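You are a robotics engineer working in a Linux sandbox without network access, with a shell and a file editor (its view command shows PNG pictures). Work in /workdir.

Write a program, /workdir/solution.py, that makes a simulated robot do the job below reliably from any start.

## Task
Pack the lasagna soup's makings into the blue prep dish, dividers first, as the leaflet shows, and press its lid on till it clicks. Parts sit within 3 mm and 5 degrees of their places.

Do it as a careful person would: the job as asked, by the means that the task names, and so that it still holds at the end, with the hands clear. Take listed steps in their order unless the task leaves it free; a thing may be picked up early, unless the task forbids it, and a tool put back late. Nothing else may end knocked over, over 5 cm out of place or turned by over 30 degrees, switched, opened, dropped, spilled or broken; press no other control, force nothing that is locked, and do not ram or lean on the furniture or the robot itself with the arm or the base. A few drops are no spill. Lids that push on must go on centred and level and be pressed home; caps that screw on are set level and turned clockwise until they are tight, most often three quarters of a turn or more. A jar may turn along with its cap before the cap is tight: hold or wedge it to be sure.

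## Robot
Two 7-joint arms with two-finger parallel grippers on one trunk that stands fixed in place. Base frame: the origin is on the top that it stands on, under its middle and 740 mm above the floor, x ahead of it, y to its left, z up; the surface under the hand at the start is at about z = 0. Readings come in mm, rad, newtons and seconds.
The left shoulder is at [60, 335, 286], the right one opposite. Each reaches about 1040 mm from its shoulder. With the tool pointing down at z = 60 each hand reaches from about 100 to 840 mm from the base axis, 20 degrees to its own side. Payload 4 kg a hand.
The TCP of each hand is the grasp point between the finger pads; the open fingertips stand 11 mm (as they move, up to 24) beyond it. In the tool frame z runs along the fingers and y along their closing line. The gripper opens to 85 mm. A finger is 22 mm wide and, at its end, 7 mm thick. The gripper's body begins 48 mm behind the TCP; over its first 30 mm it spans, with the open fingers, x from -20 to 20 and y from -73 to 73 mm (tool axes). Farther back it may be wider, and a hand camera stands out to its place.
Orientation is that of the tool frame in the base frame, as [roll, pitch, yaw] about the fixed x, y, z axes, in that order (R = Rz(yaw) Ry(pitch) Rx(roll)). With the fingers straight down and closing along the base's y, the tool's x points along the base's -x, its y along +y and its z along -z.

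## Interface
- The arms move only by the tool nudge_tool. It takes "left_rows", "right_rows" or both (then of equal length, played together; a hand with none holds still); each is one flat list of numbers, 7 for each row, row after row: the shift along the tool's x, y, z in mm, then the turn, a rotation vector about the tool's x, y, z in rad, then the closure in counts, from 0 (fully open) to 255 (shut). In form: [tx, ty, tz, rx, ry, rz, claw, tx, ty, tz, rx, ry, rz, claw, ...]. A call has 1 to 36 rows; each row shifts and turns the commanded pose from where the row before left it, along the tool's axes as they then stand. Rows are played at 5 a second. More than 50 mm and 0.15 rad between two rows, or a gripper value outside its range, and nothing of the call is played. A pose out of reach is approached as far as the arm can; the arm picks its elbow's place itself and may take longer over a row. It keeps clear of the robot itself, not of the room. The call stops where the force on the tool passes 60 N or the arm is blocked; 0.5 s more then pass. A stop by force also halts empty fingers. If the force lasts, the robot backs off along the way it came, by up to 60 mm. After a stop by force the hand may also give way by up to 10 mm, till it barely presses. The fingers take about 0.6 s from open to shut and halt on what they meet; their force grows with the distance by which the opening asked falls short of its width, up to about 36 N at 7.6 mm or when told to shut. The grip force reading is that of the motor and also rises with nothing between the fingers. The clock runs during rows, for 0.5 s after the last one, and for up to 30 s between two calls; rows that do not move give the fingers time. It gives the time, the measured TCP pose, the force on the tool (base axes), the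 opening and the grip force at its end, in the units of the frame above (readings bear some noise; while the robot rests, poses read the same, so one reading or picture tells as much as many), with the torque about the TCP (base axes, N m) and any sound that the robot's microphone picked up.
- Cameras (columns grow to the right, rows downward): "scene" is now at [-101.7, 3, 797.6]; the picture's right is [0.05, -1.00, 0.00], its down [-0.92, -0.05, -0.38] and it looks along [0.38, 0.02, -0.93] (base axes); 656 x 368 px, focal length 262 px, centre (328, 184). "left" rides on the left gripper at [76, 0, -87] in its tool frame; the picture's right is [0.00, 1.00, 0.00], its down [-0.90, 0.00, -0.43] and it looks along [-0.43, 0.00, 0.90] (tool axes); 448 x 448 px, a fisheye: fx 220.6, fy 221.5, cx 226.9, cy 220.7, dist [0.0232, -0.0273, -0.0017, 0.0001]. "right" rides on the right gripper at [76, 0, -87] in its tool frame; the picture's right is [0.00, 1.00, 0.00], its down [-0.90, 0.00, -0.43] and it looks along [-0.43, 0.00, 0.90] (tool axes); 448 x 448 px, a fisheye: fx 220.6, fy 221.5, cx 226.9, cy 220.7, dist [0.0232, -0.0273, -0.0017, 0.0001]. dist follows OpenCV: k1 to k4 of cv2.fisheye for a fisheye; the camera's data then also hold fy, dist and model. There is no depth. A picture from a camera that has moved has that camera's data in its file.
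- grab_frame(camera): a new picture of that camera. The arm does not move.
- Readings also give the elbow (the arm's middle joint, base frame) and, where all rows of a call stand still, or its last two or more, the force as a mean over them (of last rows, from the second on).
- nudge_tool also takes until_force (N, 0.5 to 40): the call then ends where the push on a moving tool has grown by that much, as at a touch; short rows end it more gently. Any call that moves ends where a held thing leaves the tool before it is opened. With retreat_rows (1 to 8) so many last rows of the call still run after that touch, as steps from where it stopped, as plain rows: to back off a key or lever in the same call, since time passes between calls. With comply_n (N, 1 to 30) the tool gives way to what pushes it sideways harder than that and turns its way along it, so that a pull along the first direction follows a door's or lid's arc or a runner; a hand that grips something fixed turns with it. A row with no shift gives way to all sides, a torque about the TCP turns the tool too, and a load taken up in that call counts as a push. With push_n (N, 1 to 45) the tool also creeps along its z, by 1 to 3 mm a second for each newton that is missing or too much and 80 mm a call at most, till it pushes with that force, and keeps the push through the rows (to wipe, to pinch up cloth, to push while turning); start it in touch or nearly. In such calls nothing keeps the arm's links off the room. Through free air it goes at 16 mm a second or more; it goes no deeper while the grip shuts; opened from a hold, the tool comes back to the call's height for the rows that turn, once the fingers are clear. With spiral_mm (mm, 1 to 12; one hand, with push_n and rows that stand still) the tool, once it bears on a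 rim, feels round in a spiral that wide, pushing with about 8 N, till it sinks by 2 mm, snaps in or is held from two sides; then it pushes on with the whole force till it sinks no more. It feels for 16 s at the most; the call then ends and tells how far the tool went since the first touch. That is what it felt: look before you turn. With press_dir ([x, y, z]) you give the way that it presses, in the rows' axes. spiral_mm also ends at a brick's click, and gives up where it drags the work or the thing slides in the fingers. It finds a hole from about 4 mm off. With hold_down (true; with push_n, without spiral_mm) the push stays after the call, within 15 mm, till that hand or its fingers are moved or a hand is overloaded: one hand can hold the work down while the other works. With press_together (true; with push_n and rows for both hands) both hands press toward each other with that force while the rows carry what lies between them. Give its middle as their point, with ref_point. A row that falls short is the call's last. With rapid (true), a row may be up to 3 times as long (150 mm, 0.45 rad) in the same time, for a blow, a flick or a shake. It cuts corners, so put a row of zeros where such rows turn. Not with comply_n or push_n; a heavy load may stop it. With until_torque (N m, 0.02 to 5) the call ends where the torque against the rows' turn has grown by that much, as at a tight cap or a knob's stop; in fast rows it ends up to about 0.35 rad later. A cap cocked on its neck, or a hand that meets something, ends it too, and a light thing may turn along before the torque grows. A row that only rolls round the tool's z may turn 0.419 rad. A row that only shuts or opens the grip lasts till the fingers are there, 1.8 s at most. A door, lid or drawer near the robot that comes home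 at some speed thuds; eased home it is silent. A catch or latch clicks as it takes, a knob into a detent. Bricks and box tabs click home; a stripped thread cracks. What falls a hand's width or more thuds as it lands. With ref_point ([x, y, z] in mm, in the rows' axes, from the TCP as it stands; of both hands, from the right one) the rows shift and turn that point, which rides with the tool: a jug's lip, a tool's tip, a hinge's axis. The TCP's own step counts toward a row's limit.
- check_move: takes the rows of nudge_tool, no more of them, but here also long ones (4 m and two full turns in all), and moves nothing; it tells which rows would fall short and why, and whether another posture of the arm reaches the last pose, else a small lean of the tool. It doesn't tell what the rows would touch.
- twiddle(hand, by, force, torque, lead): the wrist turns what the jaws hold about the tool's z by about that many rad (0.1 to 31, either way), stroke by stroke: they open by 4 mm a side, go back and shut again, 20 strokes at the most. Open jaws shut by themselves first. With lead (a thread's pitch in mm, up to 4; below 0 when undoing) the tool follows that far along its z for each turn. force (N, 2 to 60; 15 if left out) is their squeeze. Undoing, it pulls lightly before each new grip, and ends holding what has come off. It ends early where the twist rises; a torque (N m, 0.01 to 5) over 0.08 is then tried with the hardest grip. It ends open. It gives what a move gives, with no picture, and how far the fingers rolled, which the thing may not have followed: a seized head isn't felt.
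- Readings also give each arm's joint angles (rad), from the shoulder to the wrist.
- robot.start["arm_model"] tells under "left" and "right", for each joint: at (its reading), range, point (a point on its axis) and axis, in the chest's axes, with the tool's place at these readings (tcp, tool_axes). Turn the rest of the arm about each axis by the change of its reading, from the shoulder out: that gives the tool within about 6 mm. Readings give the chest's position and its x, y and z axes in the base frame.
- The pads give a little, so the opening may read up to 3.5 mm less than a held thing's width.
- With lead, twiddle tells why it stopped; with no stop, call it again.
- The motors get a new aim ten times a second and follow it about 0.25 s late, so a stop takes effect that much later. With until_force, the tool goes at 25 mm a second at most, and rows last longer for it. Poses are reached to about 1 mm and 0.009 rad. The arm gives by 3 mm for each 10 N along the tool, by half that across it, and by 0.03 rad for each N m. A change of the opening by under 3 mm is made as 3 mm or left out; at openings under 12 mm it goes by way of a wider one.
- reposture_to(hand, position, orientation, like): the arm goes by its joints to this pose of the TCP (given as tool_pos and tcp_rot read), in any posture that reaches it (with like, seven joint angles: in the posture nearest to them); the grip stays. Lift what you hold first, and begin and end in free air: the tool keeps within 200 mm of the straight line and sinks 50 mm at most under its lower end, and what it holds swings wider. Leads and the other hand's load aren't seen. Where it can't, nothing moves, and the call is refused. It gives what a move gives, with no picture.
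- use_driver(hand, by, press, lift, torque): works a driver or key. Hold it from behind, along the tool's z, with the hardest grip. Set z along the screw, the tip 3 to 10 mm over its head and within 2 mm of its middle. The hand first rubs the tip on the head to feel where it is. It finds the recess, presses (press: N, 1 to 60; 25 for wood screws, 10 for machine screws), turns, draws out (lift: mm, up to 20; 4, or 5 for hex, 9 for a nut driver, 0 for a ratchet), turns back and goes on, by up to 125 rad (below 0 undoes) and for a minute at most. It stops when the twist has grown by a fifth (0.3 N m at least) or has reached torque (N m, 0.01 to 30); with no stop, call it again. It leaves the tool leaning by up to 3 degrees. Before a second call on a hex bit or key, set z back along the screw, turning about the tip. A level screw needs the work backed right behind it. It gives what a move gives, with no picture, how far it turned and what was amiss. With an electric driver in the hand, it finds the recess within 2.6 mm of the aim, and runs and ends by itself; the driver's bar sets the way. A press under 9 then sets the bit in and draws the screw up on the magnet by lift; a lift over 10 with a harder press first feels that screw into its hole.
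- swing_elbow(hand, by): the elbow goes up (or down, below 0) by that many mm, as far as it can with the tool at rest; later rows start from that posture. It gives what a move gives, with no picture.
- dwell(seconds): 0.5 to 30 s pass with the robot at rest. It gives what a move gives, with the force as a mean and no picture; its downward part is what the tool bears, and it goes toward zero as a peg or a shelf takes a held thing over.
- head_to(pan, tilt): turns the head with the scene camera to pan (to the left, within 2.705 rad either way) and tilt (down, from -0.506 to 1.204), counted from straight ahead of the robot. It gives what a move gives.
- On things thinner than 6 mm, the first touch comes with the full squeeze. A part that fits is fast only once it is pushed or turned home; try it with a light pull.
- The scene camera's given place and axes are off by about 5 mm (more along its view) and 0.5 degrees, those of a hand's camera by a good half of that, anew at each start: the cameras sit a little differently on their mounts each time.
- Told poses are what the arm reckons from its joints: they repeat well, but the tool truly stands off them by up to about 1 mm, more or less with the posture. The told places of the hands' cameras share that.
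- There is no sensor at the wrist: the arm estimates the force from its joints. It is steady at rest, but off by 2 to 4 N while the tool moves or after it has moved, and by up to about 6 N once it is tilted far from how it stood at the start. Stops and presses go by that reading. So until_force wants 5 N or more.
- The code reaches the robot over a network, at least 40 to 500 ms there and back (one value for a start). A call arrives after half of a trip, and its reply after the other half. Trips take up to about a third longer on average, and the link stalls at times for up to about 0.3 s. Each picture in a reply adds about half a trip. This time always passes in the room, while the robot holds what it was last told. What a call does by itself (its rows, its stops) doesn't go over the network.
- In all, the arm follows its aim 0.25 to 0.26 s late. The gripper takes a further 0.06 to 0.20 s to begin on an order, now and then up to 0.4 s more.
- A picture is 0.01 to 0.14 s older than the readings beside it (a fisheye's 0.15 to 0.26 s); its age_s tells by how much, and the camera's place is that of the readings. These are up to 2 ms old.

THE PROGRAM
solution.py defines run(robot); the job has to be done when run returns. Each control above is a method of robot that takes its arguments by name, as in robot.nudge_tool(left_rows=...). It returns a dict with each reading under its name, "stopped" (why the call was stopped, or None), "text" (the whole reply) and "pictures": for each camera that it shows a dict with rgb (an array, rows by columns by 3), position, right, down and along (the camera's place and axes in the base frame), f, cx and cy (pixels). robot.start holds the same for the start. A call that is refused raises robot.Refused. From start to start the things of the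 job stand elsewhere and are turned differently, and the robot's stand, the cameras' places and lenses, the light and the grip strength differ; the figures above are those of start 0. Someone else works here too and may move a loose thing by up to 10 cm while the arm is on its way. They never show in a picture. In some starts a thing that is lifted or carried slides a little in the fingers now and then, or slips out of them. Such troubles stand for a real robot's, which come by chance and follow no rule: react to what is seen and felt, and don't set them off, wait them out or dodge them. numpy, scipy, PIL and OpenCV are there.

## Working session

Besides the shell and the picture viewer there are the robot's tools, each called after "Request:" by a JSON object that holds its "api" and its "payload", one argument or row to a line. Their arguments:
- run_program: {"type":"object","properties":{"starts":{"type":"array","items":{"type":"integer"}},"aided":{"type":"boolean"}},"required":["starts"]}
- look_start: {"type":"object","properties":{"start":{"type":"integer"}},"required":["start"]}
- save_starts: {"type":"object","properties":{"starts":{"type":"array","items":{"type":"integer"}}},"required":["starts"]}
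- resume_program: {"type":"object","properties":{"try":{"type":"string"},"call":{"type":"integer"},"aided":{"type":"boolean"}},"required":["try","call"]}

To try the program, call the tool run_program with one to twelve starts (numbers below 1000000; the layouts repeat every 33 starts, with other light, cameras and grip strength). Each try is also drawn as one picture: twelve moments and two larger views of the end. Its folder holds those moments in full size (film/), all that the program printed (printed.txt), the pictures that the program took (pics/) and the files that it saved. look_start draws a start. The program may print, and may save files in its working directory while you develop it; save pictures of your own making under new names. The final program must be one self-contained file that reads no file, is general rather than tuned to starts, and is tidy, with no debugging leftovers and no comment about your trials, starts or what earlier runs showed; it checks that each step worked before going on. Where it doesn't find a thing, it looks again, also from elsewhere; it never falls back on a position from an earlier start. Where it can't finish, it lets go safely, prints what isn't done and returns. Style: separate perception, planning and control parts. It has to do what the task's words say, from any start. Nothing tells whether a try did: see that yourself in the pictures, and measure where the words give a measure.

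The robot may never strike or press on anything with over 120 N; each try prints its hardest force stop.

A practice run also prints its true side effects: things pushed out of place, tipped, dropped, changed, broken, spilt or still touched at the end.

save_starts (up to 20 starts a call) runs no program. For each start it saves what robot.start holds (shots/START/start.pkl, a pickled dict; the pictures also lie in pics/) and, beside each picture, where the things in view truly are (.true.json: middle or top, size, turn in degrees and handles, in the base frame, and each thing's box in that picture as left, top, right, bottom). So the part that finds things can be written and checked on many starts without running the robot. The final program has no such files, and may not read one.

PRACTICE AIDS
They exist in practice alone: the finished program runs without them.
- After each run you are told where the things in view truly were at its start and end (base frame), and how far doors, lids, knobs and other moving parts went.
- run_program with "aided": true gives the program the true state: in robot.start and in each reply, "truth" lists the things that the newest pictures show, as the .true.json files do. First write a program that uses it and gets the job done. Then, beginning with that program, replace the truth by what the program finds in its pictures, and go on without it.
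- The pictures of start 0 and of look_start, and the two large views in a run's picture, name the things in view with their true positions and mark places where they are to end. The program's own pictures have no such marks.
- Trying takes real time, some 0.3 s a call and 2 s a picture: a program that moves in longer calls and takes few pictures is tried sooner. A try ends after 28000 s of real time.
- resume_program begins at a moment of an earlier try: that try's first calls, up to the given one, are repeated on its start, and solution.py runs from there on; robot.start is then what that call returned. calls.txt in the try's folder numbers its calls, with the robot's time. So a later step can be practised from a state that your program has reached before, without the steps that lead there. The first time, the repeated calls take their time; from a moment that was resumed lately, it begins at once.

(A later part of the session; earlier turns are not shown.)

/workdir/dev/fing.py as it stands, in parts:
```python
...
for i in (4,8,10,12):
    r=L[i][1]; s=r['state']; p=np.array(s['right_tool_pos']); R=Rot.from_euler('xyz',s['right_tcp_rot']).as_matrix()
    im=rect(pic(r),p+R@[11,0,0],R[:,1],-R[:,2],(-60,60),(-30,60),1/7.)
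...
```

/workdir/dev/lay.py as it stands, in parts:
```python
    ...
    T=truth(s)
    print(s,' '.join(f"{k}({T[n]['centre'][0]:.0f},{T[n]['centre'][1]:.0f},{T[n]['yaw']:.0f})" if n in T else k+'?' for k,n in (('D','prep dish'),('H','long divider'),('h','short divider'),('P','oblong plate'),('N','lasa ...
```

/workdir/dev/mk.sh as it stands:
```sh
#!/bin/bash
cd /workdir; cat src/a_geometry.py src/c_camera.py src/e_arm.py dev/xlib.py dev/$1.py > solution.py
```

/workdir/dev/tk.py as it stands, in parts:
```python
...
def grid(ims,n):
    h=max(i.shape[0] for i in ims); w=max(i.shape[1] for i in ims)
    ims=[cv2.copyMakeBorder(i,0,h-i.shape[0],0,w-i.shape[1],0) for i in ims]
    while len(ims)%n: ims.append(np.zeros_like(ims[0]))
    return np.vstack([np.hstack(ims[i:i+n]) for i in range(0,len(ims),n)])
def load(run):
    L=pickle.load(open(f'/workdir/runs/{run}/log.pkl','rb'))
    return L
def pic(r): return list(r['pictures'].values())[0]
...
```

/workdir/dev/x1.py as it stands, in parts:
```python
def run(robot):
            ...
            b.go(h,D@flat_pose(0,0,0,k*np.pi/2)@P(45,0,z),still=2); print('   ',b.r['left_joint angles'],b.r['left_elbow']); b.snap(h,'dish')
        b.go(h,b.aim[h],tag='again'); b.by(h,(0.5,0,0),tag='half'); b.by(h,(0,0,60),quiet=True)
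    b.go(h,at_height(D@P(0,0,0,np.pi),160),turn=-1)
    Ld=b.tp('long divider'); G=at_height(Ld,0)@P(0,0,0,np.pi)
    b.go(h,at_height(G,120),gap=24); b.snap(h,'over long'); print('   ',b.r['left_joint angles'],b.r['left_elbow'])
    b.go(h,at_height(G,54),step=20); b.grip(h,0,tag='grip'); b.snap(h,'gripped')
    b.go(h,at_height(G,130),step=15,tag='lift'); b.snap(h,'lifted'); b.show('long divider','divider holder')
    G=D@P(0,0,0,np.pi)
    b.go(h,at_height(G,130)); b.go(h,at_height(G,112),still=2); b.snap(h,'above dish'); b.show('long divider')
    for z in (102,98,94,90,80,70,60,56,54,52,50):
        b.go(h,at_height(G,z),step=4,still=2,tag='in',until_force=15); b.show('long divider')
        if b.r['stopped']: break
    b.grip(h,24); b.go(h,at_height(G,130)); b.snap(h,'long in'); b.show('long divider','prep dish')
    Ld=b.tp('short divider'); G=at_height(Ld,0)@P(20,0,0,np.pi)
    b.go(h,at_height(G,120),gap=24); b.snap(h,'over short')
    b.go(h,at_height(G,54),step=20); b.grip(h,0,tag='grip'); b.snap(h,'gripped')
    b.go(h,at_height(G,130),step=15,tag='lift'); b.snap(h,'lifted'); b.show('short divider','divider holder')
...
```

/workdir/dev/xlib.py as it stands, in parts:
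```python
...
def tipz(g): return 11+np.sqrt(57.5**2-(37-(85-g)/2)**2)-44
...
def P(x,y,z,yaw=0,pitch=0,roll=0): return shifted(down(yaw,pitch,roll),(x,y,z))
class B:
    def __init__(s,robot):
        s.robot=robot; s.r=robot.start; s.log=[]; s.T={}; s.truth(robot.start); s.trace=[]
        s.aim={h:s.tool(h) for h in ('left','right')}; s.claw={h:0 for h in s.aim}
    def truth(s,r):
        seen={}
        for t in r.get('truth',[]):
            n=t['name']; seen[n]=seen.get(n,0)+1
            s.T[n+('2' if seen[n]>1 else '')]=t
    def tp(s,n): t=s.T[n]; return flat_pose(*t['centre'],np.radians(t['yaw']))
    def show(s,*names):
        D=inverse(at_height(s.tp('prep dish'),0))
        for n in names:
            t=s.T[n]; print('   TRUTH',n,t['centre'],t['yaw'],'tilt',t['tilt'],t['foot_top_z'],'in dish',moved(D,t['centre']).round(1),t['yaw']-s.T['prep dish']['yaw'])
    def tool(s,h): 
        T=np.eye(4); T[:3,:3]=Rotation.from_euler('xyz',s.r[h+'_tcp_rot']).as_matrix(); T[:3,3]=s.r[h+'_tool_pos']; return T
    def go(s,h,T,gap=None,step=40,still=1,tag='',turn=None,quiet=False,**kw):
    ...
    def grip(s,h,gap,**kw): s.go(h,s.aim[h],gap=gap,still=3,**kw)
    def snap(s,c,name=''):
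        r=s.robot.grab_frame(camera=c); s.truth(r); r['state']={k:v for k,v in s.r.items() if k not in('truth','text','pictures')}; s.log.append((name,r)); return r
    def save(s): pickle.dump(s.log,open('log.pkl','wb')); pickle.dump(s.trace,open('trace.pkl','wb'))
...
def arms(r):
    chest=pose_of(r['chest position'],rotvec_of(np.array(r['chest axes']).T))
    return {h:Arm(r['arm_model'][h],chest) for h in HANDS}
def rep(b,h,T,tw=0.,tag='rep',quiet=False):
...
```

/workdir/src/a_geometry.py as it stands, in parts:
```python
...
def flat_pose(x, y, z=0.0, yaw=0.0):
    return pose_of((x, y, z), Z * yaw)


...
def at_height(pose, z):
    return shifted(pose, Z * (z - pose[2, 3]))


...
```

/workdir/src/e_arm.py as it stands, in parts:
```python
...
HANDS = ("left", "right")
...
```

```bash
cd /workdir; head -14 runs/010_start30/printed.txt | cut -c1-400
```

```text
[2.108, -0.581, 1.225, 1.714, 0.545, 1.635, 2.236] [184.1, 519.1, 641.1]
rep r [ True] q [-0.47  0.16  0.    1.39  0.    1.6  -2.17] dq [ 0.05 -0.    0.06  0.   -0.01 -0.    0.01] max move 4.59 dt 14.1 err [-0.4  0.2 -0.2]  
rep l [ True] q [-0.36  0.13 -0.5   1.77  0.06  1.26  2.98] dq [ 0.02 -0.01  0.02  0.   -0.   -0.    0.  ] max move 2.47 dt 7.1 err [-0.5 -0.2  0.1]  
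   down [ 0.01  0.04  0.    0.09  0.02 -0.13 -0.03] [ 0.1  0.1 -0.1] fk err [0.16 0.13 0.63]
   up   [ 0. -0.  0.  0. -0.  0.  0.] [-0.6  0.   0.7]
rep l [ True] q [ 1.18  0.19  1.3   1.81 -0.19  1.29 -2.97] dq [-0. -0. -0.  0.  0. -0.  0.] max move 5.96 dt 18.0 err [-0.2  0.2 -0.3]  
   down [-0.07  0.06 -0.04  0.09 -0.07 -0.11  0.08] [ 0.2  0.5 -0.1] fk err [-0.04  0.14  0.24]
   up   [ 0.08  0.08  0.17  0.   -0.08  0.03  0.11] [ 0.   0.1 -0.1]
rep l [ True] q [-0.36  0.13 -0.5   1.77  0.06  1.26  2.98] dq [ 0.04 -0.01  0.04  0.   -0.    0.    0.  ] max move 5.85 dt 17.7 err [-0.2 -0.1  0.3]  
   down [ 0.01  0.04  0.    0.09  0.02 -0.13 -0.02] [0.2 0.1 0.1] fk err [-0.01  0.58  0.19]
   up   [ 0. -0.  0.  0.  0. -0.  0.] [-0.2 -0.2 -0.2]
rep l [ True] q [ 0.08  0.21  0.    2.   -0.    0.93 -0.08] dq [-0.04 -0.   -0.05 -0.    0.01  0.   -0.01] max move 3.07 dt 9.8 err [-0.1 -0.1  0.5]  
   down [ 0.04  0.07  0.05  0.07 -0.01 -0.14  0.02] [-0.7  0.2  0.2] fk err [0.64 0.1  0.37]
   up   [ 0.04 -0.    0.05  0.   -0.01 -0.    0.02] [-0.7  0.2  0.2]
```

```bash
cd /workdir; cat > dev/x2.py <<'E'
def run(robot):
    b=B(robot); h='left'; b.arms=arms(robot.start)
    rep(b,'right',P(400,-520,350,-1.5))
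    D=at_height(b.tp('prep dish'),0)
    for name,off,tgt in (('long divider',0,D),('short divider',20,D@flat_pose(30,0,0,np.pi/2))):
        G=at_height(b.tp(name),0)@P(off,0,0,np.pi)
        rep(b,h,at_height(G,130)); b.grip(h,24,quiet=True); b.snap(h,'over')
        b.go(h,at_height(G,54),step=20); b.grip(h,0,tag='grip')
        b.go(h,at_height(G,130),step=15,tag='lift'); b.show(name)
        G=tgt@P(off,0,0,np.pi)
        rep(b,h,at_height(G,130)); b.go(h,at_height(G,112),still=2); b.snap(h,'above dish'); b.show(name)
        for z in (98,80,60,52):
            b.go(h,at_height(G,z),step=4,still=2,tag='in',until_force=15); b.show(name)
            if b.r['stopped']: break
        b.grip(h,24); b.go(h,at_height(G,130)); b.snap(h,'in'); b.show('long divider','short divider','prep dish')
    rep(b,h,P(470,420,150,1.5)); b.snap('scene')
    b.save()
E
dev/mk.sh x2
```

```text
(no output)
```

Request:
{"api": "run_program", "payload": {
  "starts": [17],
  "aided": true
}}

```text
start 17: the program ran to its end; ended at 72 s after 35 calls; force stops 0; side effects: none; picture: runs/011_start17/film.png
truly, at the start (base frame, mm): prep dish middle [359.0, 192.0, 29.0], turned -176.0 degrees; long divider middle [302.0, -218.0, 30.0], turned -113.0 degrees; short divider middle [257.0, -200.0, 30.0], turned -113.0 degrees; browned sausage middle [466.0, 425.0, 19.0], turned -85.0 degrees; browned sausage middle [516.0, 426.0, 19.0], turned -90.0 degrees; lasagna noodle bundle middle [302.0, 375.0, 13.0], turned -144.0 degrees; onion tub middle [299.0, 0.0, 21.0], turned -166.0 degrees; spinach tub middle [162.0, 296.0, 21.0], turned -77.0 degrees; dish lid middle [613.0, -193.0, 17.0], turned 169.0 degrees; oblong plate middle [491.0, 425.0, 6.0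], turned -88.0 degrees; divider holder middle [279.0, -209.0, 10.0], turned -113.0 degrees; leaflet middle [693.0, 153.0, 133.0], turned -93.0 degrees
truly, at the end (base frame, mm): prep dish middle [359.0, 192.0, 29.0], turned -176.0 degrees; long divider middle [359.0, 192.0, 30.0], turned -176.0 degrees; short divider middle [329.0, 190.0, 30.0], turned -86.0 degrees; browned sausage middle [466.0, 425.0, 19.0], turned -85.0 degrees; browned sausage middle [516.0, 426.0, 19.0], turned -90.0 degrees; lasagna noodle bundle middle [302.0, 375.0, 13.0], turned -144.0 degrees; onion tub middle [299.0, 0.0, 21.0], turned -166.0 degrees; spinach tub middle [162.0, 296.0, 21.0], turned -77.0 degrees; dish lid middle [613.0, -193.0, 17.0], turned 169.0 degrees; oblong plate middle [491.0, 425.0, 6.0], turned -88.0 degrees; leaflet middle [693.0, 153.0, 133.0], turned -93.0 degrees
in dish [ 0.  0. 30.] 0.0
   TRUTH short divider [257.0, -200.0, 30.0] -113.0 tilt 0 [6.0, 54.0] in dish [129.1 383.9  30. ] 63.0
   TRUTH prep dish [359.0, 192.0, 29.0] -176.0 tilt 0 [0.0, 58.0] in dish [ 0.  0. 29.] 0.0
rep l [ True] q [ 1.24  0.79  0.    1.25 -0.    1.1   0.74] dq [-0.01 -0.   -0.01  0.01  0.   -0.01  0.  ] max move 1.86 dt 6.4 err [ 0.31  0.31 -0.1 ]  
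 l [ 249.5 -218.2   53.9] err [ 0.3  0.2 -0.1] [-4  1 -2] F [-2.8, -1.1, -1.4] gap 24.0 0.0  
grip l [ 249.5 -218.3   53.9] err [ 0.3  0.1 -0.1] [-5  2 -2] F [-2.7, -1.1, -1.2] gap 4.0 36.1  
lift l [ 249.5 -218.8  130.2] err [ 0.3 -0.4  0.2] [ 2  1 -2] F [-1.1, -1.1, -1.5] gap 4.0 36.4  
   TRUTH short divider [257.0, -200.0, 106.0] -113.0 tilt 0 [82.0, 131.0] in dish [129.1 383.9 106. ] 63.0
rep l [ True] q [ 0.53  0.3   0.    2.19 -0.    0.66  0.97] dq [-0.02 -0.   -0.03  0.    0.02  0.   -0.02] max move 0.95 dt 3.2 err [-0.47 -0.06  0.1 ]  
 l [330.3 170.  111.8] err [-0.2  0.  -0.2] [ 3 -1 -2] F [-0.2, -1.4, 0.5] gap 4.0 35.9  
   TRUTH short divider [328.0, 190.0, 88.0] -86.0 tilt 0 [64.0, 113.0] in dish [31.1 -0.2 88. ] 90.0
in l [330.4 169.5  98.2] err [-0.1 -0.5  0.2] [ 2 -1 -2] F [-0.3, -0.4, -0.7] gap 4.0 35.9  
   TRUTH short divider [329.0, 190.0, 74.0] -86.0 tilt 0 [50.0, 99.0] in dish [30.1 -0.1 74. ] 90.0
in l [330.7 169.7  80.7] err [ 0.2 -0.3  0.7] [ 0 -2 -2] F [-1.6, -2.8, 0.9] gap 4.0 35.6  
   TRUTH short divider [329.0, 190.0, 57.0] -86.0 tilt 0 [32.0, 81.0] in dish [30.1 -0.1 57. ] 90.0
in l [330.9 169.4  59.7] err [ 0.4 -0.6 -0.3] [ 2 -1 -2] F [-1.2, -1.9, 0.9] gap 4.0 35.7  
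   TRUTH short divider [329.0, 190.0, 36.0] -86.0 tilt 0 [11.0, 60.0] in dish [30.1 -0.1 36. ] 90.0
in l [330.9 169.6  53.8] err [ 0.4 -0.4  1.8] [-3 -2 -2] F [-2.7, -3.0, 4.3] gap 4.0 35.3  
   TRUTH short divider [329.0, 190.0, 30.0] -86.0 tilt 0 [6.0, 54.0] in dish [30.1 -0.1 30. ] 90.0
 l [330.9 169.6  53.8] err [ 0.4 -0.4  1.8] [-3 -2 -2] F [-1.8, -1.4, 0.0] gap 24.0 0.2  
 l [330.2 170.2 129.9] err [-0.3  0.2 -0.1] [-3 -4 -2] F [-2.1, 0.1, -2.5] gap 24.0 0.2  
   TRUTH long divider [359.0, 192.0, 30.0] -176.0 tilt 0 [6.0, 54.0] in dish [ 0.  0. 30.] 0.0
   TRUTH short divider [329.0, 190.0, 30.0] -86.0 tilt 0 [6.0, 54.0] in dish [30.1 -0.1 30. ] 90.0
   TRUTH prep dish [359.0, 192.0, 29.0] -176.0 tilt 0 [0.0, 58.0] in dish [ 0.  0. 29.] 0.0
rep l [ True] q [-0.22  0.45  0.    1.84 -0.    0.86  1.86] dq [ 0.    0.    0.   -0.01  0.    0.01 -0.  ] max move 0.91 dt 3.6 err [0.2 0.5 0.1]
```

```bash
cd /workdir; cat > dev/x4.py <<'E'
S=('browned sausage','browned sausage2')
def run(robot):
    b=B(robot); h='left'; b.arms=arms(robot.start) if 'arm_model' in robot.start else None
    print([k for k in robot.start]); 
    b.r=robot.dwell(seconds=0.5); b.aim={k:b.tool(k) for k in HANDS}; b.truth(b.r)
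    D=at_height(b.tp('prep dish'),0)
    G=at_height(b.tp(S[0]),0)@P(0,0,0,np.pi)
    b.go(h,at_height(G,110),gap=42,still=3); b.snap(h,'over')
    b.go(h,at_height(G,14+tipz(29)),step=20)
    for g in (34,31,28,25): b.grip(h,g,tag='grip')
    b.show(*S); b.snap(h,'grip')
    b.go(h,at_height(G,130),step=15,tag='lift'); b.show(*S); b.snap(h,'lifted')
    G=D@P(-37.5,45,0,np.pi)
    rep(b,h,at_height(G,130)); b.snap(h,'above')
    b.go(h,at_height(G,60),step=15); b.go(h,at_height(G,16+tipz(29)),step=3,until_force=6); b.show(*S); b.grip(h,33); b.show(*S)
    b.go(h,at_height(G,130),step=10); b.show(*S); b.snap(h,'in')
    b.r=robot.dwell(seconds=5); b.truth(b.r); b.show(*S)
    b.save()
def _old(robot): pass
E
cat > dev/pre.py <<'E'
import pickle
def A(): return arms(pickle.load(open('/workdir/shots/17/start.pkl','rb')))
E
sed -i "s/b.arms=arms(robot.start) if 'arm_model' in robot.start else None/b.arms=arms(robot.start)/" dev/x4.py
sed -i "s/s.aim={h:s.tool(h) for h in ('left','right')}; s.claw={h:0 for h in s.aim}/s.r=s.r if 'left_tool_pos' in s.r else robot.dwell(seconds=0.5); s.aim={h:s.tool(h) for h in ('left','right')}; s.claw={h:255-3*min(s.r[h+'_finger_gap'],85) for h in s.aim}/" dev/xlib.py
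dev/mk.sh x4
```

```text
(no output)
```

Request:
{"api": "resume_program", "payload": {
  "try": "011_start17",
  "call": 34,
  "aided": true
}}

```text
start 17: the program ran to its end; ended at 103 s after 19 calls; force stops 0; side effects: none; picture: runs/012_start17/film.png
truly, at the start (base frame, mm): prep dish middle [359.0, 192.0, 29.0], turned -176.0 degrees; long divider middle [302.0, -218.0, 30.0], turned -113.0 degrees; short divider middle [257.0, -200.0, 30.0], turned -113.0 degrees; browned sausage middle [466.0, 425.0, 19.0], turned -85.0 degrees; browned sausage middle [516.0, 426.0, 19.0], turned -90.0 degrees; lasagna noodle bundle middle [302.0, 375.0, 13.0], turned -144.0 degrees; onion tub middle [299.0, 0.0, 21.0], turned -166.0 degrees; spinach tub middle [162.0, 296.0, 21.0], turned -77.0 degrees; dish lid middle [613.0, -193.0, 17.0], turned 169.0 degrees; oblong plate middle [491.0, 425.0, 6.0], turned -88.0 degrees; divider holder middle [279.0, -209.0, 10.0], turned -113.0 degrees; leaflet middle [693.0, 153.0, 133.0], turned -93.0 degrees
truly, at the end (base frame, mm): prep dish middle [359.0, 191.0, 29.0], turned -176.0 degrees; long divider middle [359.0, 192.0, 30.0], turned -176.0 degrees; short divider middle [329.0, 190.0, 30.0], turned -86.0 degrees; browned sausage middle [399.0, 151.0, 20.0], turned -176.0 degrees; browned sausage middle [516.0, 426.0, 19.0], turned -90.0 degrees; lasagna noodle bundle middle [302.0, 375.0, 13.0], turned -144.0 degrees; onion tub middle [299.0, 0.0, 21.0], turned -166.0 degrees; spinach tub middle [162.0, 296.0, 21.0], turned -77.0 degrees; dish lid middle [613.0, -193.0, 17.0], turned 169.0 degrees; leaflet middle [693.0, 153.0, 133.0], turned -93.0 degrees; oblong plate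 middle [491.0, 425.0, 6.0], turned -88.0 degrees; divider holder middle [279.0, -209.0, 10.0], turned -113.0 degrees
.7  37.4] err [ 0.9 -0.3 -0.4] [-4 -2 -5] F [-0.7, -1.0, -0.8] gap 42.0 0.0  
grip l [466.9 424.7  37.4] err [ 0.9 -0.3 -0.4] [-4 -2 -5] F [-0.7, -1.0, -0.8] gap 34.0 0.1  
grip l [466.9 424.7  37.3] err [ 0.9 -0.3 -0.5] [-4 -2 -5] F [-0.8, -1.0, -0.8] gap 30.8 0.0  
grip l [466.9 424.7  37.4] err [ 0.9 -0.3 -0.4] [-4 -2 -5] F [-0.6, -1.1, -0.6] gap 28.5 1.5  
grip l [466.9 424.7  37.4] err [ 0.9 -0.3 -0.4] [-2 -4 -5] F [-0.8, -1.1, -0.5] gap 28.0 7.3  
   TRUTH browned sausage [466.0, 425.0, 19.0] -85.0 tilt 1 [5.0, 33.0] in dish [-123. -225.   19.] 91.0
   TRUTH browned sausage2 [516.0, 426.0, 19.0] -90.0 tilt 0 [5.0, 33.0] in dish [-172.9 -222.5   19. ] 86.0
lift l [466.  424.4 130.2] err [ 0.  -0.6  0.2] [-2 -4 -5] F [-0.5, -0.3, -0.4] gap 28.0 7.3  
   TRUTH browned sausage [466.0, 424.0, 111.0] -85.0 tilt 1 [97.0, 125.0] in dish [-122.9 -224.   111. ] 91.0
   TRUTH browned sausage2 [516.0, 426.0, 19.0] -90.0 tilt 0 [5.0, 33.0] in dish [-172.9 -222.5   19. ] 86.0
rep l [ True] q [ 0.48  0.42  0.    1.98 -0.    0.75  2.59] dq [-0.02 -0.   -0.02  0.    0.01 -0.   -0.01] max move 0.84 dt 3.3 err [-0.15 -0.23  0.  ]  
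 l [399.6 149.7  59.4] err [ 0.1 -0.  -0.6] [0 0 0] F [-2.2, -0.7, -1.0] gap 28.0 7.6  
 l [399.1 150.1  41.9] err [-0.4  0.4  2.1] [-2  0  0] F [-0.6, 0.0, -0.3] gap 28.0 7.5 stopped in row 8 (left hand): the force on the tool changed by as much as was asked; the commanded pose now lies on the row's line, as far along as the tool got 
   TRUTH browned sausage [399.0, 150.0, 23.0] -176.0 tilt 1 [9.0, 37.0] in dish [-37.   44.7  23. ] 0.0
   TRUTH browned sausage2 [516.0, 426.0, 19.0] -90.0 tilt 0 [5.0, 33.0] in dish [-172.9 -222.5   19. ] 86.0
 l [399.2 150.5  42.6] err [0.1 0.4 0.7] [-4  0  0] F [-0.6, 2.9, 2.3] gap 32.8 0.0  
   TRUTH browned sausage [399.0, 151.0, 20.0] -176.0 tilt 0 [6.0, 34.0] in dish [-37.1  42.7  20. ] 0.0
   TRUTH browned sausage2 [516.0, 426.0, 19.0] -90.0 tilt 0 [5.0, 33.0] in dish [-173.  -223.5   19. ] 86.0
 l [399.4 149.1 130.5] err [-0.1 -0.6  0.5] [-2  0  0] F [-1.9, -1.1, -1.6] gap 33.2 0.0  
   TRUTH browned sausage [399.0, 151.0, 20.0] -176.0 tilt 0 [6.0, 34.0] in dish [-37.1  42.7  20. ] 0.0
   TRUTH browned sausage2 [516.0, 426.0, 19.0] -90.0 tilt 0 [5.0, 33.0] in dish [-173.  -223.5   19. ] 86.0
   TRUTH browned sausage [399.0, 151.0, 20.0] -176.0 tilt 0 [6.0, 34.0] in dish [-37.1  42.7  20. ] 0.0
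   TRUTH browned sausage2 [516.0, 426.0, 19.0] -90.0 tilt 0 [5.0, 33.0] in dish [-173.  -223.5   19. ] 86.0
```

```bash
cd /workdir; cat > dev/x4.py <<'E'
S=('browned sausage','browned sausage2')
def run(robot):
    b=B(robot); h='left'; b.arms=arms(robot.start)
    D=at_height(b.tp('prep dish'),0)
    for n,y,tz in ((S[0],52.5,53),(S[1],23.5,50)):
        G=at_height(b.tp(n),0)@P(0,0,0,np.pi)
        rep(b,h,at_height(G,130),quiet=True)
        b.go(h,at_height(G,110),gap=42,still=3,quiet=True); b.snap(h,'over')
        b.go(h,at_height(G,15+tipz(29)),step=20,quiet=True)
        for g in (31,25): b.grip(h,g,tag='grip')
        b.go(h,at_height(G,130),step=15,quiet=True); b.snap(h,'lifted')
        G=D@P(-37.5,y,0,np.pi)
        rep(b,h,at_height(G,130),quiet=True); b.snap(h,'above')
        b.go(h,at_height(G,90),step=15,quiet=True); b.go(h,at_height(G,tz+tipz(29)),step=3,until_force=6); b.show(n); b.grip(h,31); b.show(n)
        b.go(h,at_height(G,130),step=10,quiet=True); b.snap(h,'in')
        b.r=robot.dwell(seconds=3); b.truth(b.r); b.show(*S)
        rep(b,h,P(470,420,150,1.5),quiet=True); b.snap(h)
    b.save()
E
dev/mk.sh x4
```

```text
(no output)
```

Request:
{"api": "resume_program", "payload": {
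  "try": "011_start17",
  "call": 34,
  "aided": true
}}

```text
start 17: the program ran to its end; ended at 126 s after 36 calls; force stops 0; side effects: none; picture: runs/013_start17/film.png
truly, at the start (base frame, mm): prep dish middle [359.0, 192.0, 29.0], turned -176.0 degrees; long divider middle [302.0, -218.0, 30.0], turned -113.0 degrees; short divider middle [257.0, -200.0, 30.0], turned -113.0 degrees; browned sausage middle [466.0, 425.0, 19.0], turned -85.0 degrees; browned sausage middle [516.0, 426.0, 19.0], turned -90.0 degrees; lasagna noodle bundle middle [302.0, 375.0, 13.0], turned -144.0 degrees; onion tub middle [299.0, 0.0, 21.0], turned -166.0 degrees; spinach tub middle [162.0, 296.0, 21.0], turned -77.0 degrees; dish lid middle [613.0, -193.0, 17.0], turned 169.0 degrees; oblong plate middle [491.0, 425.0, 6.0], turned -88.0 degrees; divider holder middle [279.0, -209.0, 10.0], turned -113.0 degrees; leaflet middle [693.0, 153.0, 133.0], turned -93.0 degrees
truly, at the end (base frame, mm): prep dish middle [359.0, 192.0, 29.0], turned -176.0 degrees; long divider middle [359.0, 192.0, 30.0], turned -176.0 degrees; short divider middle [329.0, 189.0, 30.0], turned -86.0 degrees; browned sausage middle [400.0, 142.0, 20.0], turned -176.0 degrees; browned sausage middle [398.0, 171.0, 20.0], turned -175.0 degrees; lasagna noodle bundle middle [302.0, 375.0, 13.0], turned -144.0 degrees; onion tub middle [299.0, 0.0, 21.0], turned -166.0 degrees; spinach tub middle [162.0, 296.0, 21.0], turned -77.0 degrees; dish lid middle [613.0, -193.0, 17.0], turned 169.0 degrees; oblong plate middle [491.0, 425.0, 6.0], turned -88.0 degrees; leaflet middle [693.0, 153.0, 133.0], turned -93.0 degrees
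grip l [466.  424.6  38.6] err [ 0.  -0.4 -0.2] [ 2  2 -3] F [-1.1, -1.1, -0.9] gap 30.8 0.1  
grip l [466.  424.5  38.7] err [ 0.  -0.5 -0.1] [ 2  2 -3] F [-1.3, -1.0, -0.7] gap 28.0 8.2  
 l [400.3 141.8  76.7] err [ 0.2 -0.4 -0.1] [0 2 4] F [-2.0, -1.5, -0.5] gap 28.0 8.3  
   TRUTH browned sausage [400.0, 142.0, 57.0] -176.0 tilt 0 [42.0, 71.0] in dish [-37.4  52.7  57. ] 0.0
 l [400.3 141.8  76.8] err [ 0.2 -0.4  0. ] [0 2 4] F [-2.0, -1.5, 0.1] gap 31.2 0.0  
   TRUTH browned sausage [400.0, 142.0, 20.0] -176.0 tilt 0 [6.0, 34.0] in dish [-37.4  52.7  20. ] 0.0
   TRUTH browned sausage [400.0, 142.0, 20.0] -176.0 tilt 0 [6.0, 34.0] in dish [-37.4  52.7  20. ] 0.0
   TRUTH browned sausage2 [516.0, 426.0, 19.0] -90.0 tilt 0 [5.0, 33.0] in dish [-172.9 -222.5   19. ] 86.0
grip l [515.3 425.6  38.5] err [-0.7 -0.4 -0.3] [-1  2 -1] F [-1.9, -0.6, -0.7] gap 31.2 0.1  
grip l [516.  425.7  38.5] err [ 0.  -0.3 -0.3] [-1  2 -1] F [-3.8, -1.8, 0.1] gap 28.0 8.5  
 l [398.2 171.4  73.8] err [0.2 0.2 0. ] [-2  4  3] F [-1.3, -2.7, -0.6] gap 28.0 8.4  
   TRUTH browned sausage2 [398.0, 171.0, 54.0] -176.0 tilt 0 [40.0, 68.0] in dish [-37.4  23.7  54. ] 0.0
 l [398.2 171.   73.8] err [ 0.2 -0.2  0. ] [-4  2  3] F [-1.8, -4.1, -0.6] gap 31.2 0.1  
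   TRUTH browned sausage2 [398.0, 171.0, 20.0] -175.0 tilt 0 [6.0, 34.0] in dish [-37.4  23.7  20. ] 1.0
   TRUTH browned sausage [400.0, 142.0, 20.0] -176.0 tilt 0 [6.0, 34.0] in dish [-37.4  52.7  20. ] 0.0
   TRUTH browned sausage2 [398.0, 171.0, 20.0] -175.0 tilt 0 [6.0, 34.0] in dish [-37.4  23.7  20. ] 1.0
```

```bash
cd /workdir; tail -3 runs/013_start17/calls.txt; cat > dev/x4.py <<'E'
def run(robot):
    b=B(robot); h='left'; b.arms=arms(robot.start)
    D=at_height(b.tp('prep dish'),0)
    for n,over,w,top,depth,place,tz in (('lasagna noodle bundle',(300,340),50,26,8,flat_pose(-38,-38,0,np.pi),50),('onion tub',(300,0),55,42,10,flat_pose(68,38,0,np.pi*.75),37),('spinach tub',(220,250),55,42,10,flat_pose(68,-38,0,np.pi*1.25),37)):
        rep(b,h,P(*over,160,1.5),quiet=True); b.snap(h)
        G=at_height(b.tp(n),0)@P(0,0,0,np.pi) if w==50 else P(*b.T[n]['centre'],2.0)
        rep(b,h,at_height(G,130),quiet=True)
        b.go(h,at_height(G,110),gap=70,still=3,quiet=True); b.snap(h,'over')
        b.go(h,at_height(G,top-depth+tipz(w)),step=20,quiet=True)
        for g in (w+3,w-1,w-4): b.grip(h,g,tag='grip')
        b.go(h,at_height(G,140),step=15,quiet=True); b.snap(h,'lifted'); b.show(n)
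        G=D@place@P(0,0,0)
        rep(b,h,at_height(G,140),quiet=True); b.snap(h,'above')
        b.go(h,at_height(G,100),step=15,quiet=True); b.go(h,at_height(G,tz+tipz(w)),step=3,until_force=6); b.show(n); print('tip',b.r['left_tool_pos'][2]-tipz(w)); b.snap(h,'down'); b.grip(h,w+3); b.show(n)
        b.go(h,at_height(G,140),step=10,quiet=True); b.snap(h,'in')
        b.show(n,'prep dish')
    rep(b,h,P(400,480,300,1.5),quiet=True)
    h='right'
    rep(b,h,P(550,-200,160,-1),quiet=True); b.snap(h); b.grip(h,85)
    b.save()
E
dev/mk.sh x4
```

```text
68 123.0 s dwell
69 126.0 s reposture_to
70 126.1 s grab_frame
```

Request:
{"api": "resume_program", "payload": {
  "try": "013_start17",
  "call": 68,
  "aided": true
}}

```text
start 17: the program ran to its end; ended at 232 s after 61 calls; force stops 0; side effects: none; picture: runs/014_start17/film.png
truly, at the start (base frame, mm): prep dish middle [359.0, 192.0, 29.0], turned -176.0 degrees; long divider middle [302.0, -218.0, 30.0], turned -113.0 degrees; short divider middle [257.0, -200.0, 30.0], turned -113.0 degrees; browned sausage middle [466.0, 425.0, 19.0], turned -85.0 degrees; browned sausage middle [516.0, 426.0, 19.0], turned -90.0 degrees; lasagna noodle bundle middle [302.0, 375.0, 13.0], turned -144.0 degrees; onion tub middle [299.0, 0.0, 21.0], turned -166.0 degrees; spinach tub middle [162.0, 296.0, 21.0], turned -77.0 degrees; dish lid middle [613.0, -193.0, 17.0], turned 169.0 degrees; oblong plate middle [491.0, 425.0, 6.0], turned -88.0 degrees; divider holder middle [279.0, -209.0, 10.0], turned -113.0 degrees; leaflet middle [693.0, 153.0, 133.0], turned -93.0 degrees
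truly, at the end (base frame, mm): prep dish middle [359.0, 192.0, 29.0], turned -176.0 degrees; long divider middle [359.0, 192.0, 30.0], turned -176.0 degrees; short divider middle [329.0, 190.0, 30.0], turned -86.0 degrees; browned sausage middle [400.0, 143.0, 20.0], turned -176.0 degrees; browned sausage middle [398.0, 172.0, 20.0], turned -175.0 degrees; lasagna noodle bundle middle [321.0, 422.0, 13.0], turned -139.0 degrees; onion tub middle [293.0, 149.0, 27.0], turned 38.0 degrees; spinach tub middle [162.0, 296.0, 21.0], turned -77.0 degrees; dish lid middle [613.0, -193.0, 17.0], turned 169.0 degrees; divider holder middle [279.0, -209.0, 10.0], turned -113.0 degrees; oblong plate middle [491.0, 425.0, 6.0], turned -88.0 degrees; leaflet middle [693.0, 153.0, 133.0], turned -93.0 degrees
, 422.0, 13.0] -139.0 tilt 0 [0.0, 26.0] in dish [  21.9 -232.1   13. ] 37.0
   TRUTH prep dish [359.0, 192.0, 29.0] -176.0 tilt 0 [0.0, 58.0] in dish [ 0.  0. 29.] 0.0
grip l [298.9   0.2  52.2] err [-0.1  0.2  0.1] [1 2 1] F [-0.9, -1.7, 0.3] gap 57.5 0.0  
grip l [298.9   0.2  52.2] err [-0.1  0.2  0.1] [1 2 1] F [-0.8, -1.8, 0.4] gap 54.0 0.3  
grip l [298.9   0.2  52.4] err [-0.1  0.2  0.3] [1 2 1] F [-0.9, -1.8, 0.5] gap 54.0 19.2  
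   TRUTH onion tub [299.0, 0.0, 108.0] -166.0 tilt 0 [87.0, 129.0] in dish [ 73.2 187.3 108. ] 10.0
 l [293.3 149.1  58.2] err [-0.5 -0.2  1.1] [ 0 -3 -3] F [1.3, -0.6, 1.2] gap 54.0 19.5 stopped in row 16 (left hand): the force on the tool changed by as much as was asked; the commanded pose now lies on the row's line, as far along as the tool got 
   TRUTH onion tub [293.0, 149.0, 27.0] 38.0 tilt 0 [6.0, 48.0] in dish [68.8 38.3 27. ] 214.0
tip 38.075147059027074
 l [293.3 149.1  58.2] err [0. 0. 0.] [0 0 0] F [1.4, -0.7, 0.7] gap 58.0 0.1  
   TRUTH onion tub [293.0, 149.0, 27.0] 38.0 tilt 0 [6.0, 48.0] in dish [68.8 38.3 27. ] 214.0
   TRUTH onion tub [293.0, 149.0, 27.0] 38.0 tilt 0 [6.0, 48.0] in dish [68.8 38.3 27. ] 214.0
   TRUTH prep dish [359.0, 192.0, 29.0] -176.0 tilt 0 [0.0, 58.0] in dish [ 0.  0. 29.] 0.0
rep REFUSED [False] [-0.05 -0.06 -0.47  2.48 -0.04  0.72  1.25] [-0.32 -0.17 -0.5   2.7  -0.15  0.6   1.08] it found no way there; nothing moved
grip l [207.2 260.  148.3] err [ 0.3 -0.1  0.1] [ 0 -2  5] F [-1.3, -0.4, 0.8] gap 58.0 0.1  
grip l [207.2 260.  148.4] err [ 0.3 -0.1  0.2] [ 0 -2  5] F [-1.3, -0.4, 0.8] gap 54.0 0.1  
grip l [207.2 260.  148.4] err [ 0.3 -0.1  0.2] [ 0 -2  5] F [-1.3, -0.5, 0.8] gap 50.8 0.1  
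   TRUTH spinach tub [162.0, 296.0, 21.0] -77.0 tilt 0 [0.0, 42.0] in dish [ 189.3 -117.5   21. ] 99.0
 l [288.  225.   56.3] err [-0.5 -0.2 -0.8] [ 2  3 -4] F [-0.3, -1.3, 0.3] gap 50.8 0.1  
   TRUTH spinach tub [162.0, 296.0, 21.0] -77.0 tilt 0 [0.0, 42.0] in dish [ 189.3 -117.5   21. ] 99.0
tip 36.17514705902707
 l [288.1 225.   56.4] err [-0.4 -0.2 -0.7] [ 0  2 -4] F [-0.3, -1.3, 0.3] gap 58.0 0.0  
   TRUTH spinach tub [162.0, 296.0, 21.0] -77.0 tilt 0 [0.0, 42.0] in dish [ 189.3 -117.5   21. ] 99.0
   TRUTH spinach tub [162.0, 296.0, 21.0] -77.0 tilt 0 [0.0, 42.0] in dish [ 189.3 -117.5   21. ] 99.0
   TRUTH prep dish [359.0, 192.0, 29.0] -176.0 tilt 0 [0.0, 58.0] in dish [ 0.  0. 29.] 0.0
 r [ 550.  -200.1  159.7] err [ 0.  -0.1 -0.3] [-2  3  1] F [-0.4, -0.8, 0.9] gap 85.2 0.0
```

```bash
cd /workdir; head -16 runs/014_start17/printed.txt | cut -c1-300; tail -2 runs/014_start17/calls.txt; cd dev; python3 - <<'E'
from tk import *
L=load('014_start17'); print([n for n,r in L]); save('a',grid([pic(r)['rgb'] for n,r in L[:12]],4))
E
```

```text
grip l [301.4 376.4  43.8] err [-0.6  1.4  4.7] [13  5  2] F [-3.2, 1.8, 13.1] gap 54.0 4.8  
grip l [300.6 377.4  44.2] err [-1.4  2.4  5.1] [13 12  5] F [-3.0, 4.3, 15.2] gap 50.8 6.5  
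grip l [301.8 376.   45. ] err [-0.2  1.   5.9] [13  7  1] F [-2.6, 1.4, 18.0] gap 46.8 4.4  
   TRUTH lasagna noodle bundle [321.0, 422.0, 13.0] -139.0 tilt 0 [0.0, 26.0] in dish [  21.9 -232.1   13. ] 37.0
 l [394.5 232.7  71.4] err [0.2 0.1 0.3] [ 0 -2  0] F [-4.7, 0.9, 0.3] gap 45.5 0.1 stopped in row 11 (left hand): the force on the tool changed by as much as was asked; the commanded pose now lies on the row's line, as far along as the tool got 
   TRUTH lasagna noodle bundle [321.0, 422.0, 13.0] -139.0 tilt 0 [0.0, 26.0] in dish [  21.9 -232.1   13. ] 37.0
tip 50.30748665480593
 l [394.5 232.4  71.5] err [ 0.  -0.3  0.1] [-1  0  0] F [-3.4, -3.9, 0.7] gap 53.5 0.1  
   TRUTH lasagna noodle bundle [321.0, 422.0, 13.0] -139.0 tilt 0 [0.0, 26.0] in dish [  21.9 -232.1   13. ] 37.0
   TRUTH lasagna noodle bundle [321.0, 422.0, 13.0] -139.0 tilt 0 [0.0, 26.0] in dish [  21.9 -232.1   13. ] 37.0
   TRUTH prep dish [359.0, 192.0, 29.0] -176.0 tilt 0 [0.0, 58.0] in dish [ 0.  0. 29.] 0.0
grip l [298.9   0.2  52.2] err [-0.1  0.2  0.1] [1 2 1] F [-0.9, -1.7, 0.3] gap 57.5 0.0  
grip l [298.9   0.2  52.2] err [-0.1  0.2  0.1] [1 2 1] F [-0.8, -1.8, 0.4] gap 54.0 0.3  
grip l [298.9   0.2  52.4] err [-0.1  0.2  0.3] [1 2 1] F [-0.9, -1.8, 0.5] gap 54.0 19.2  
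   TRUTH onion tub [299.0, 0.0, 108.0] -166.0 tilt 0 [87.0, 129.0] in dish [ 73.2 187.3 108. ] 10.0
 l [293.3 149.1  58.2] err [-0.5 -0.2  1.1] [ 0 -3 -3] F [1.3, -0.6, 1.2] gap 54.0 19.5 stopped in row 16 (left hand): the force on the tool changed by as much as was asked; the commanded pose now lies on the row's line, as far along as the tool got 
127 230.2 s grab_frame
128 231.6 s nudge_tool
['', 'over', 'lifted', 'above', 'down', 'in', '', 'over', 'lifted', 'above', 'down', 'in', '', 'over', 'lifted', 'above', 'down', 'in', '']
```

View /workdir/view/a.png

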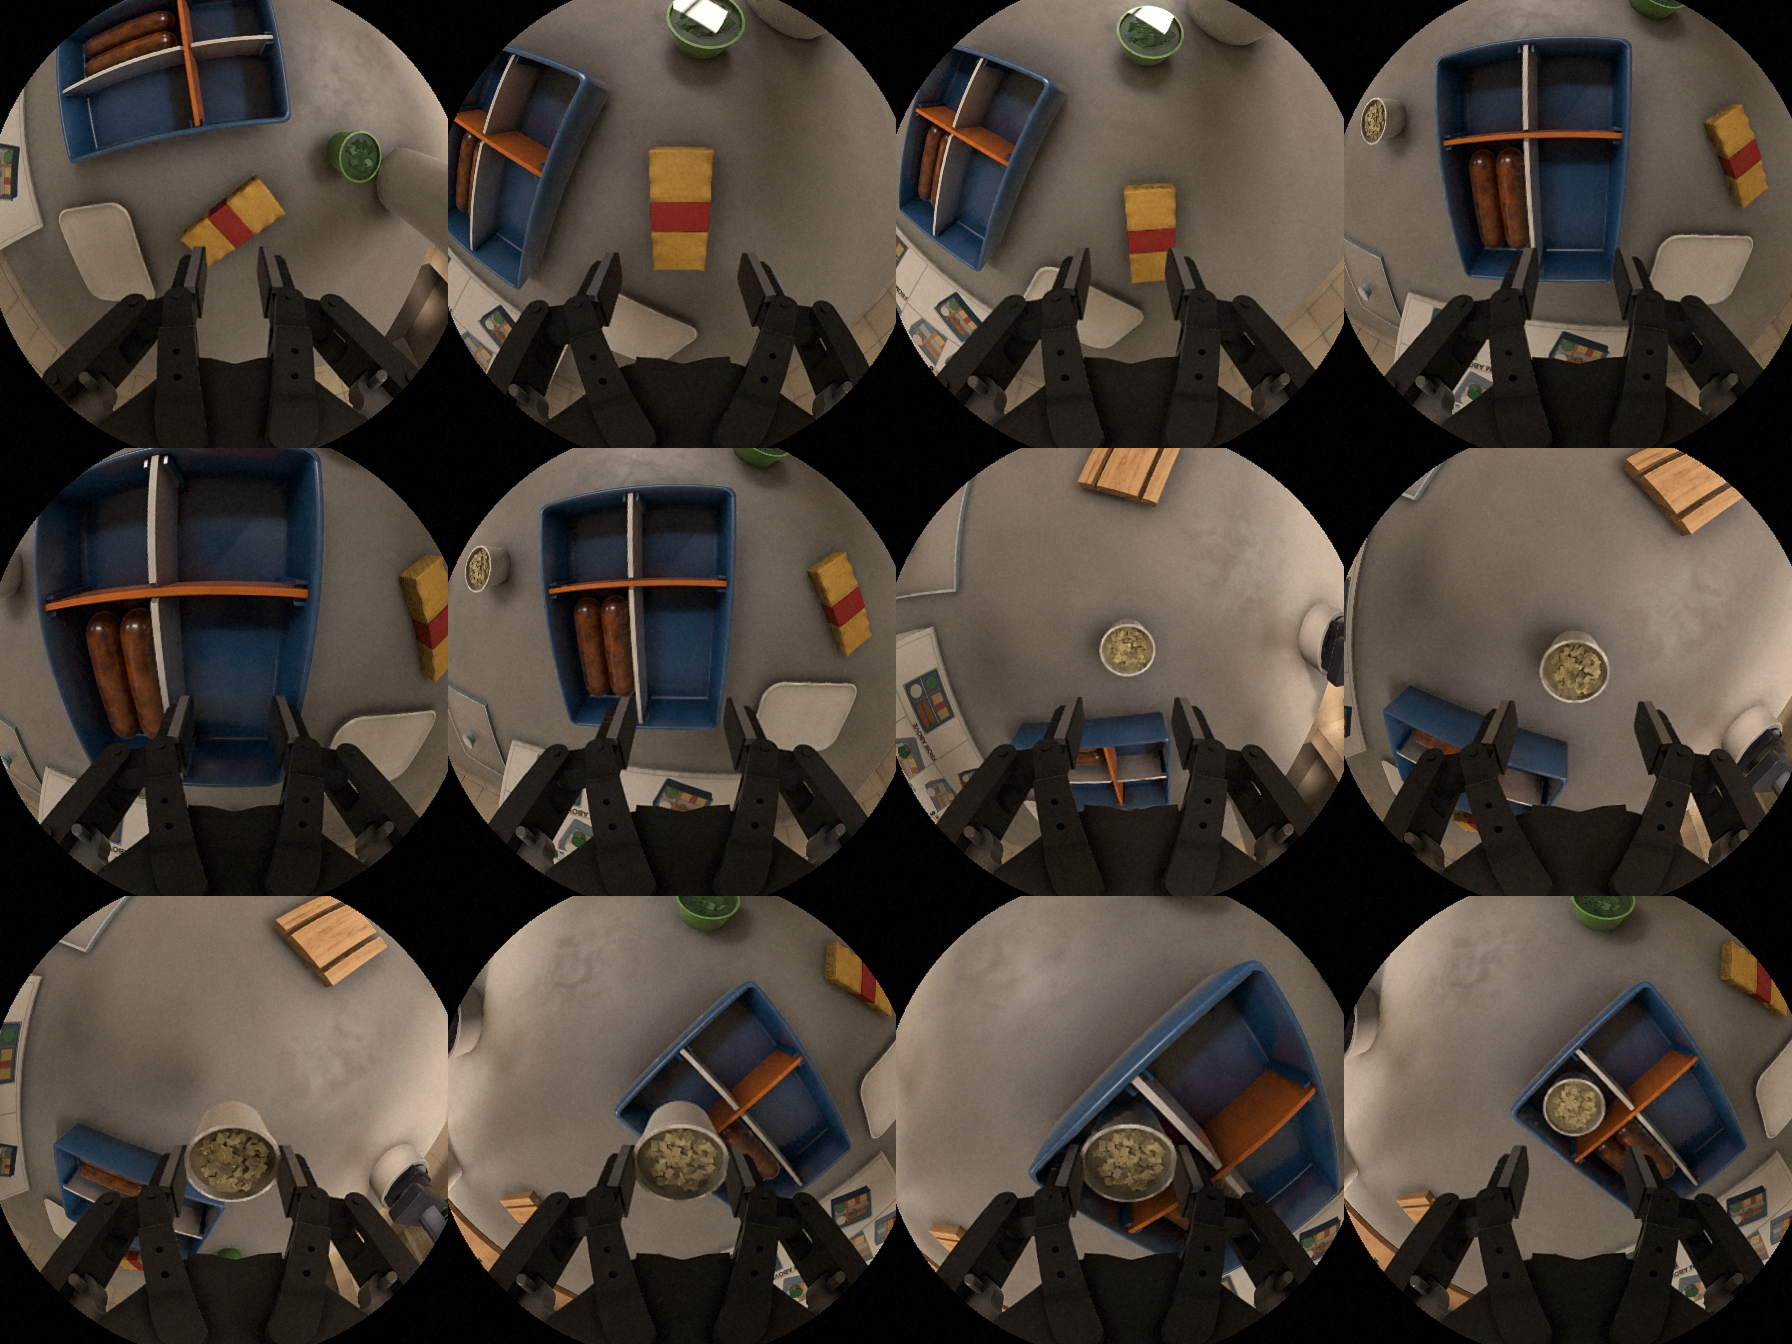

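```bash
cd /workdir; cat > dev/x4.py <<'E'
def run(robot):
    b=B(robot); h='right'; b.arms=arms(robot.start); n='dish lid'
    b.snap('scene')
    D=at_height(b.tp('prep dish'),0); b.snap(h)
    G=at_height(b.tp(n),0)@P(0,0,0,np.pi)
    rep(b,h,at_height(G,130),quiet=True); b.snap(h,'over')
    b.go(h,at_height(G,70),gap=0,still=3,quiet=True)
    b.go(h,at_height(G,50),step=3,until_force=5,quiet=True); print('knob top',b.r['right_tool_pos'][2]-tipz(0))
    b.go(h,at_height(G,70),quiet=True); b.grip(h,56,quiet=True)
    b.go(h,at_height(G,20),step=3,until_force=5,quiet=True); z=b.r['right_tool_pos'][2]-tipz(56); print('plate top',z)
    b.go(h,at_height(G,z+2+tipz(34)),quiet=True); b.snap(h,'down')
    for g in (37,33,0): b.grip(h,g,tag='grip')
    b.snap(h,'gripped')
    b.go(h,at_height(G,140),step=15,quiet=True); b.snap(h,'lifted'); b.show(n)
    G=D@P(0,0,0,np.pi)
    rep(b,h,at_height(G,140),quiet=True); b.snap(h,'above')
    b.go(h,at_height(G,106),step=15,quiet=True); b.snap(h,'near'); b.show(n)
    for z in range(98,72,-2):
        b.go(h,at_height(G,z),step=2,still=2,tag=str(z)); b.show(n)
        if b.r['right_contact_force'][2]>40: break
    b.grip(h,50)
    b.go(h,at_height(G,160),step=10,quiet=True); b.snap(h,'on')
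    b.show(n,'prep dish')
    b.save()
E
dev/mk.sh x4
```

```text
(no output)
```

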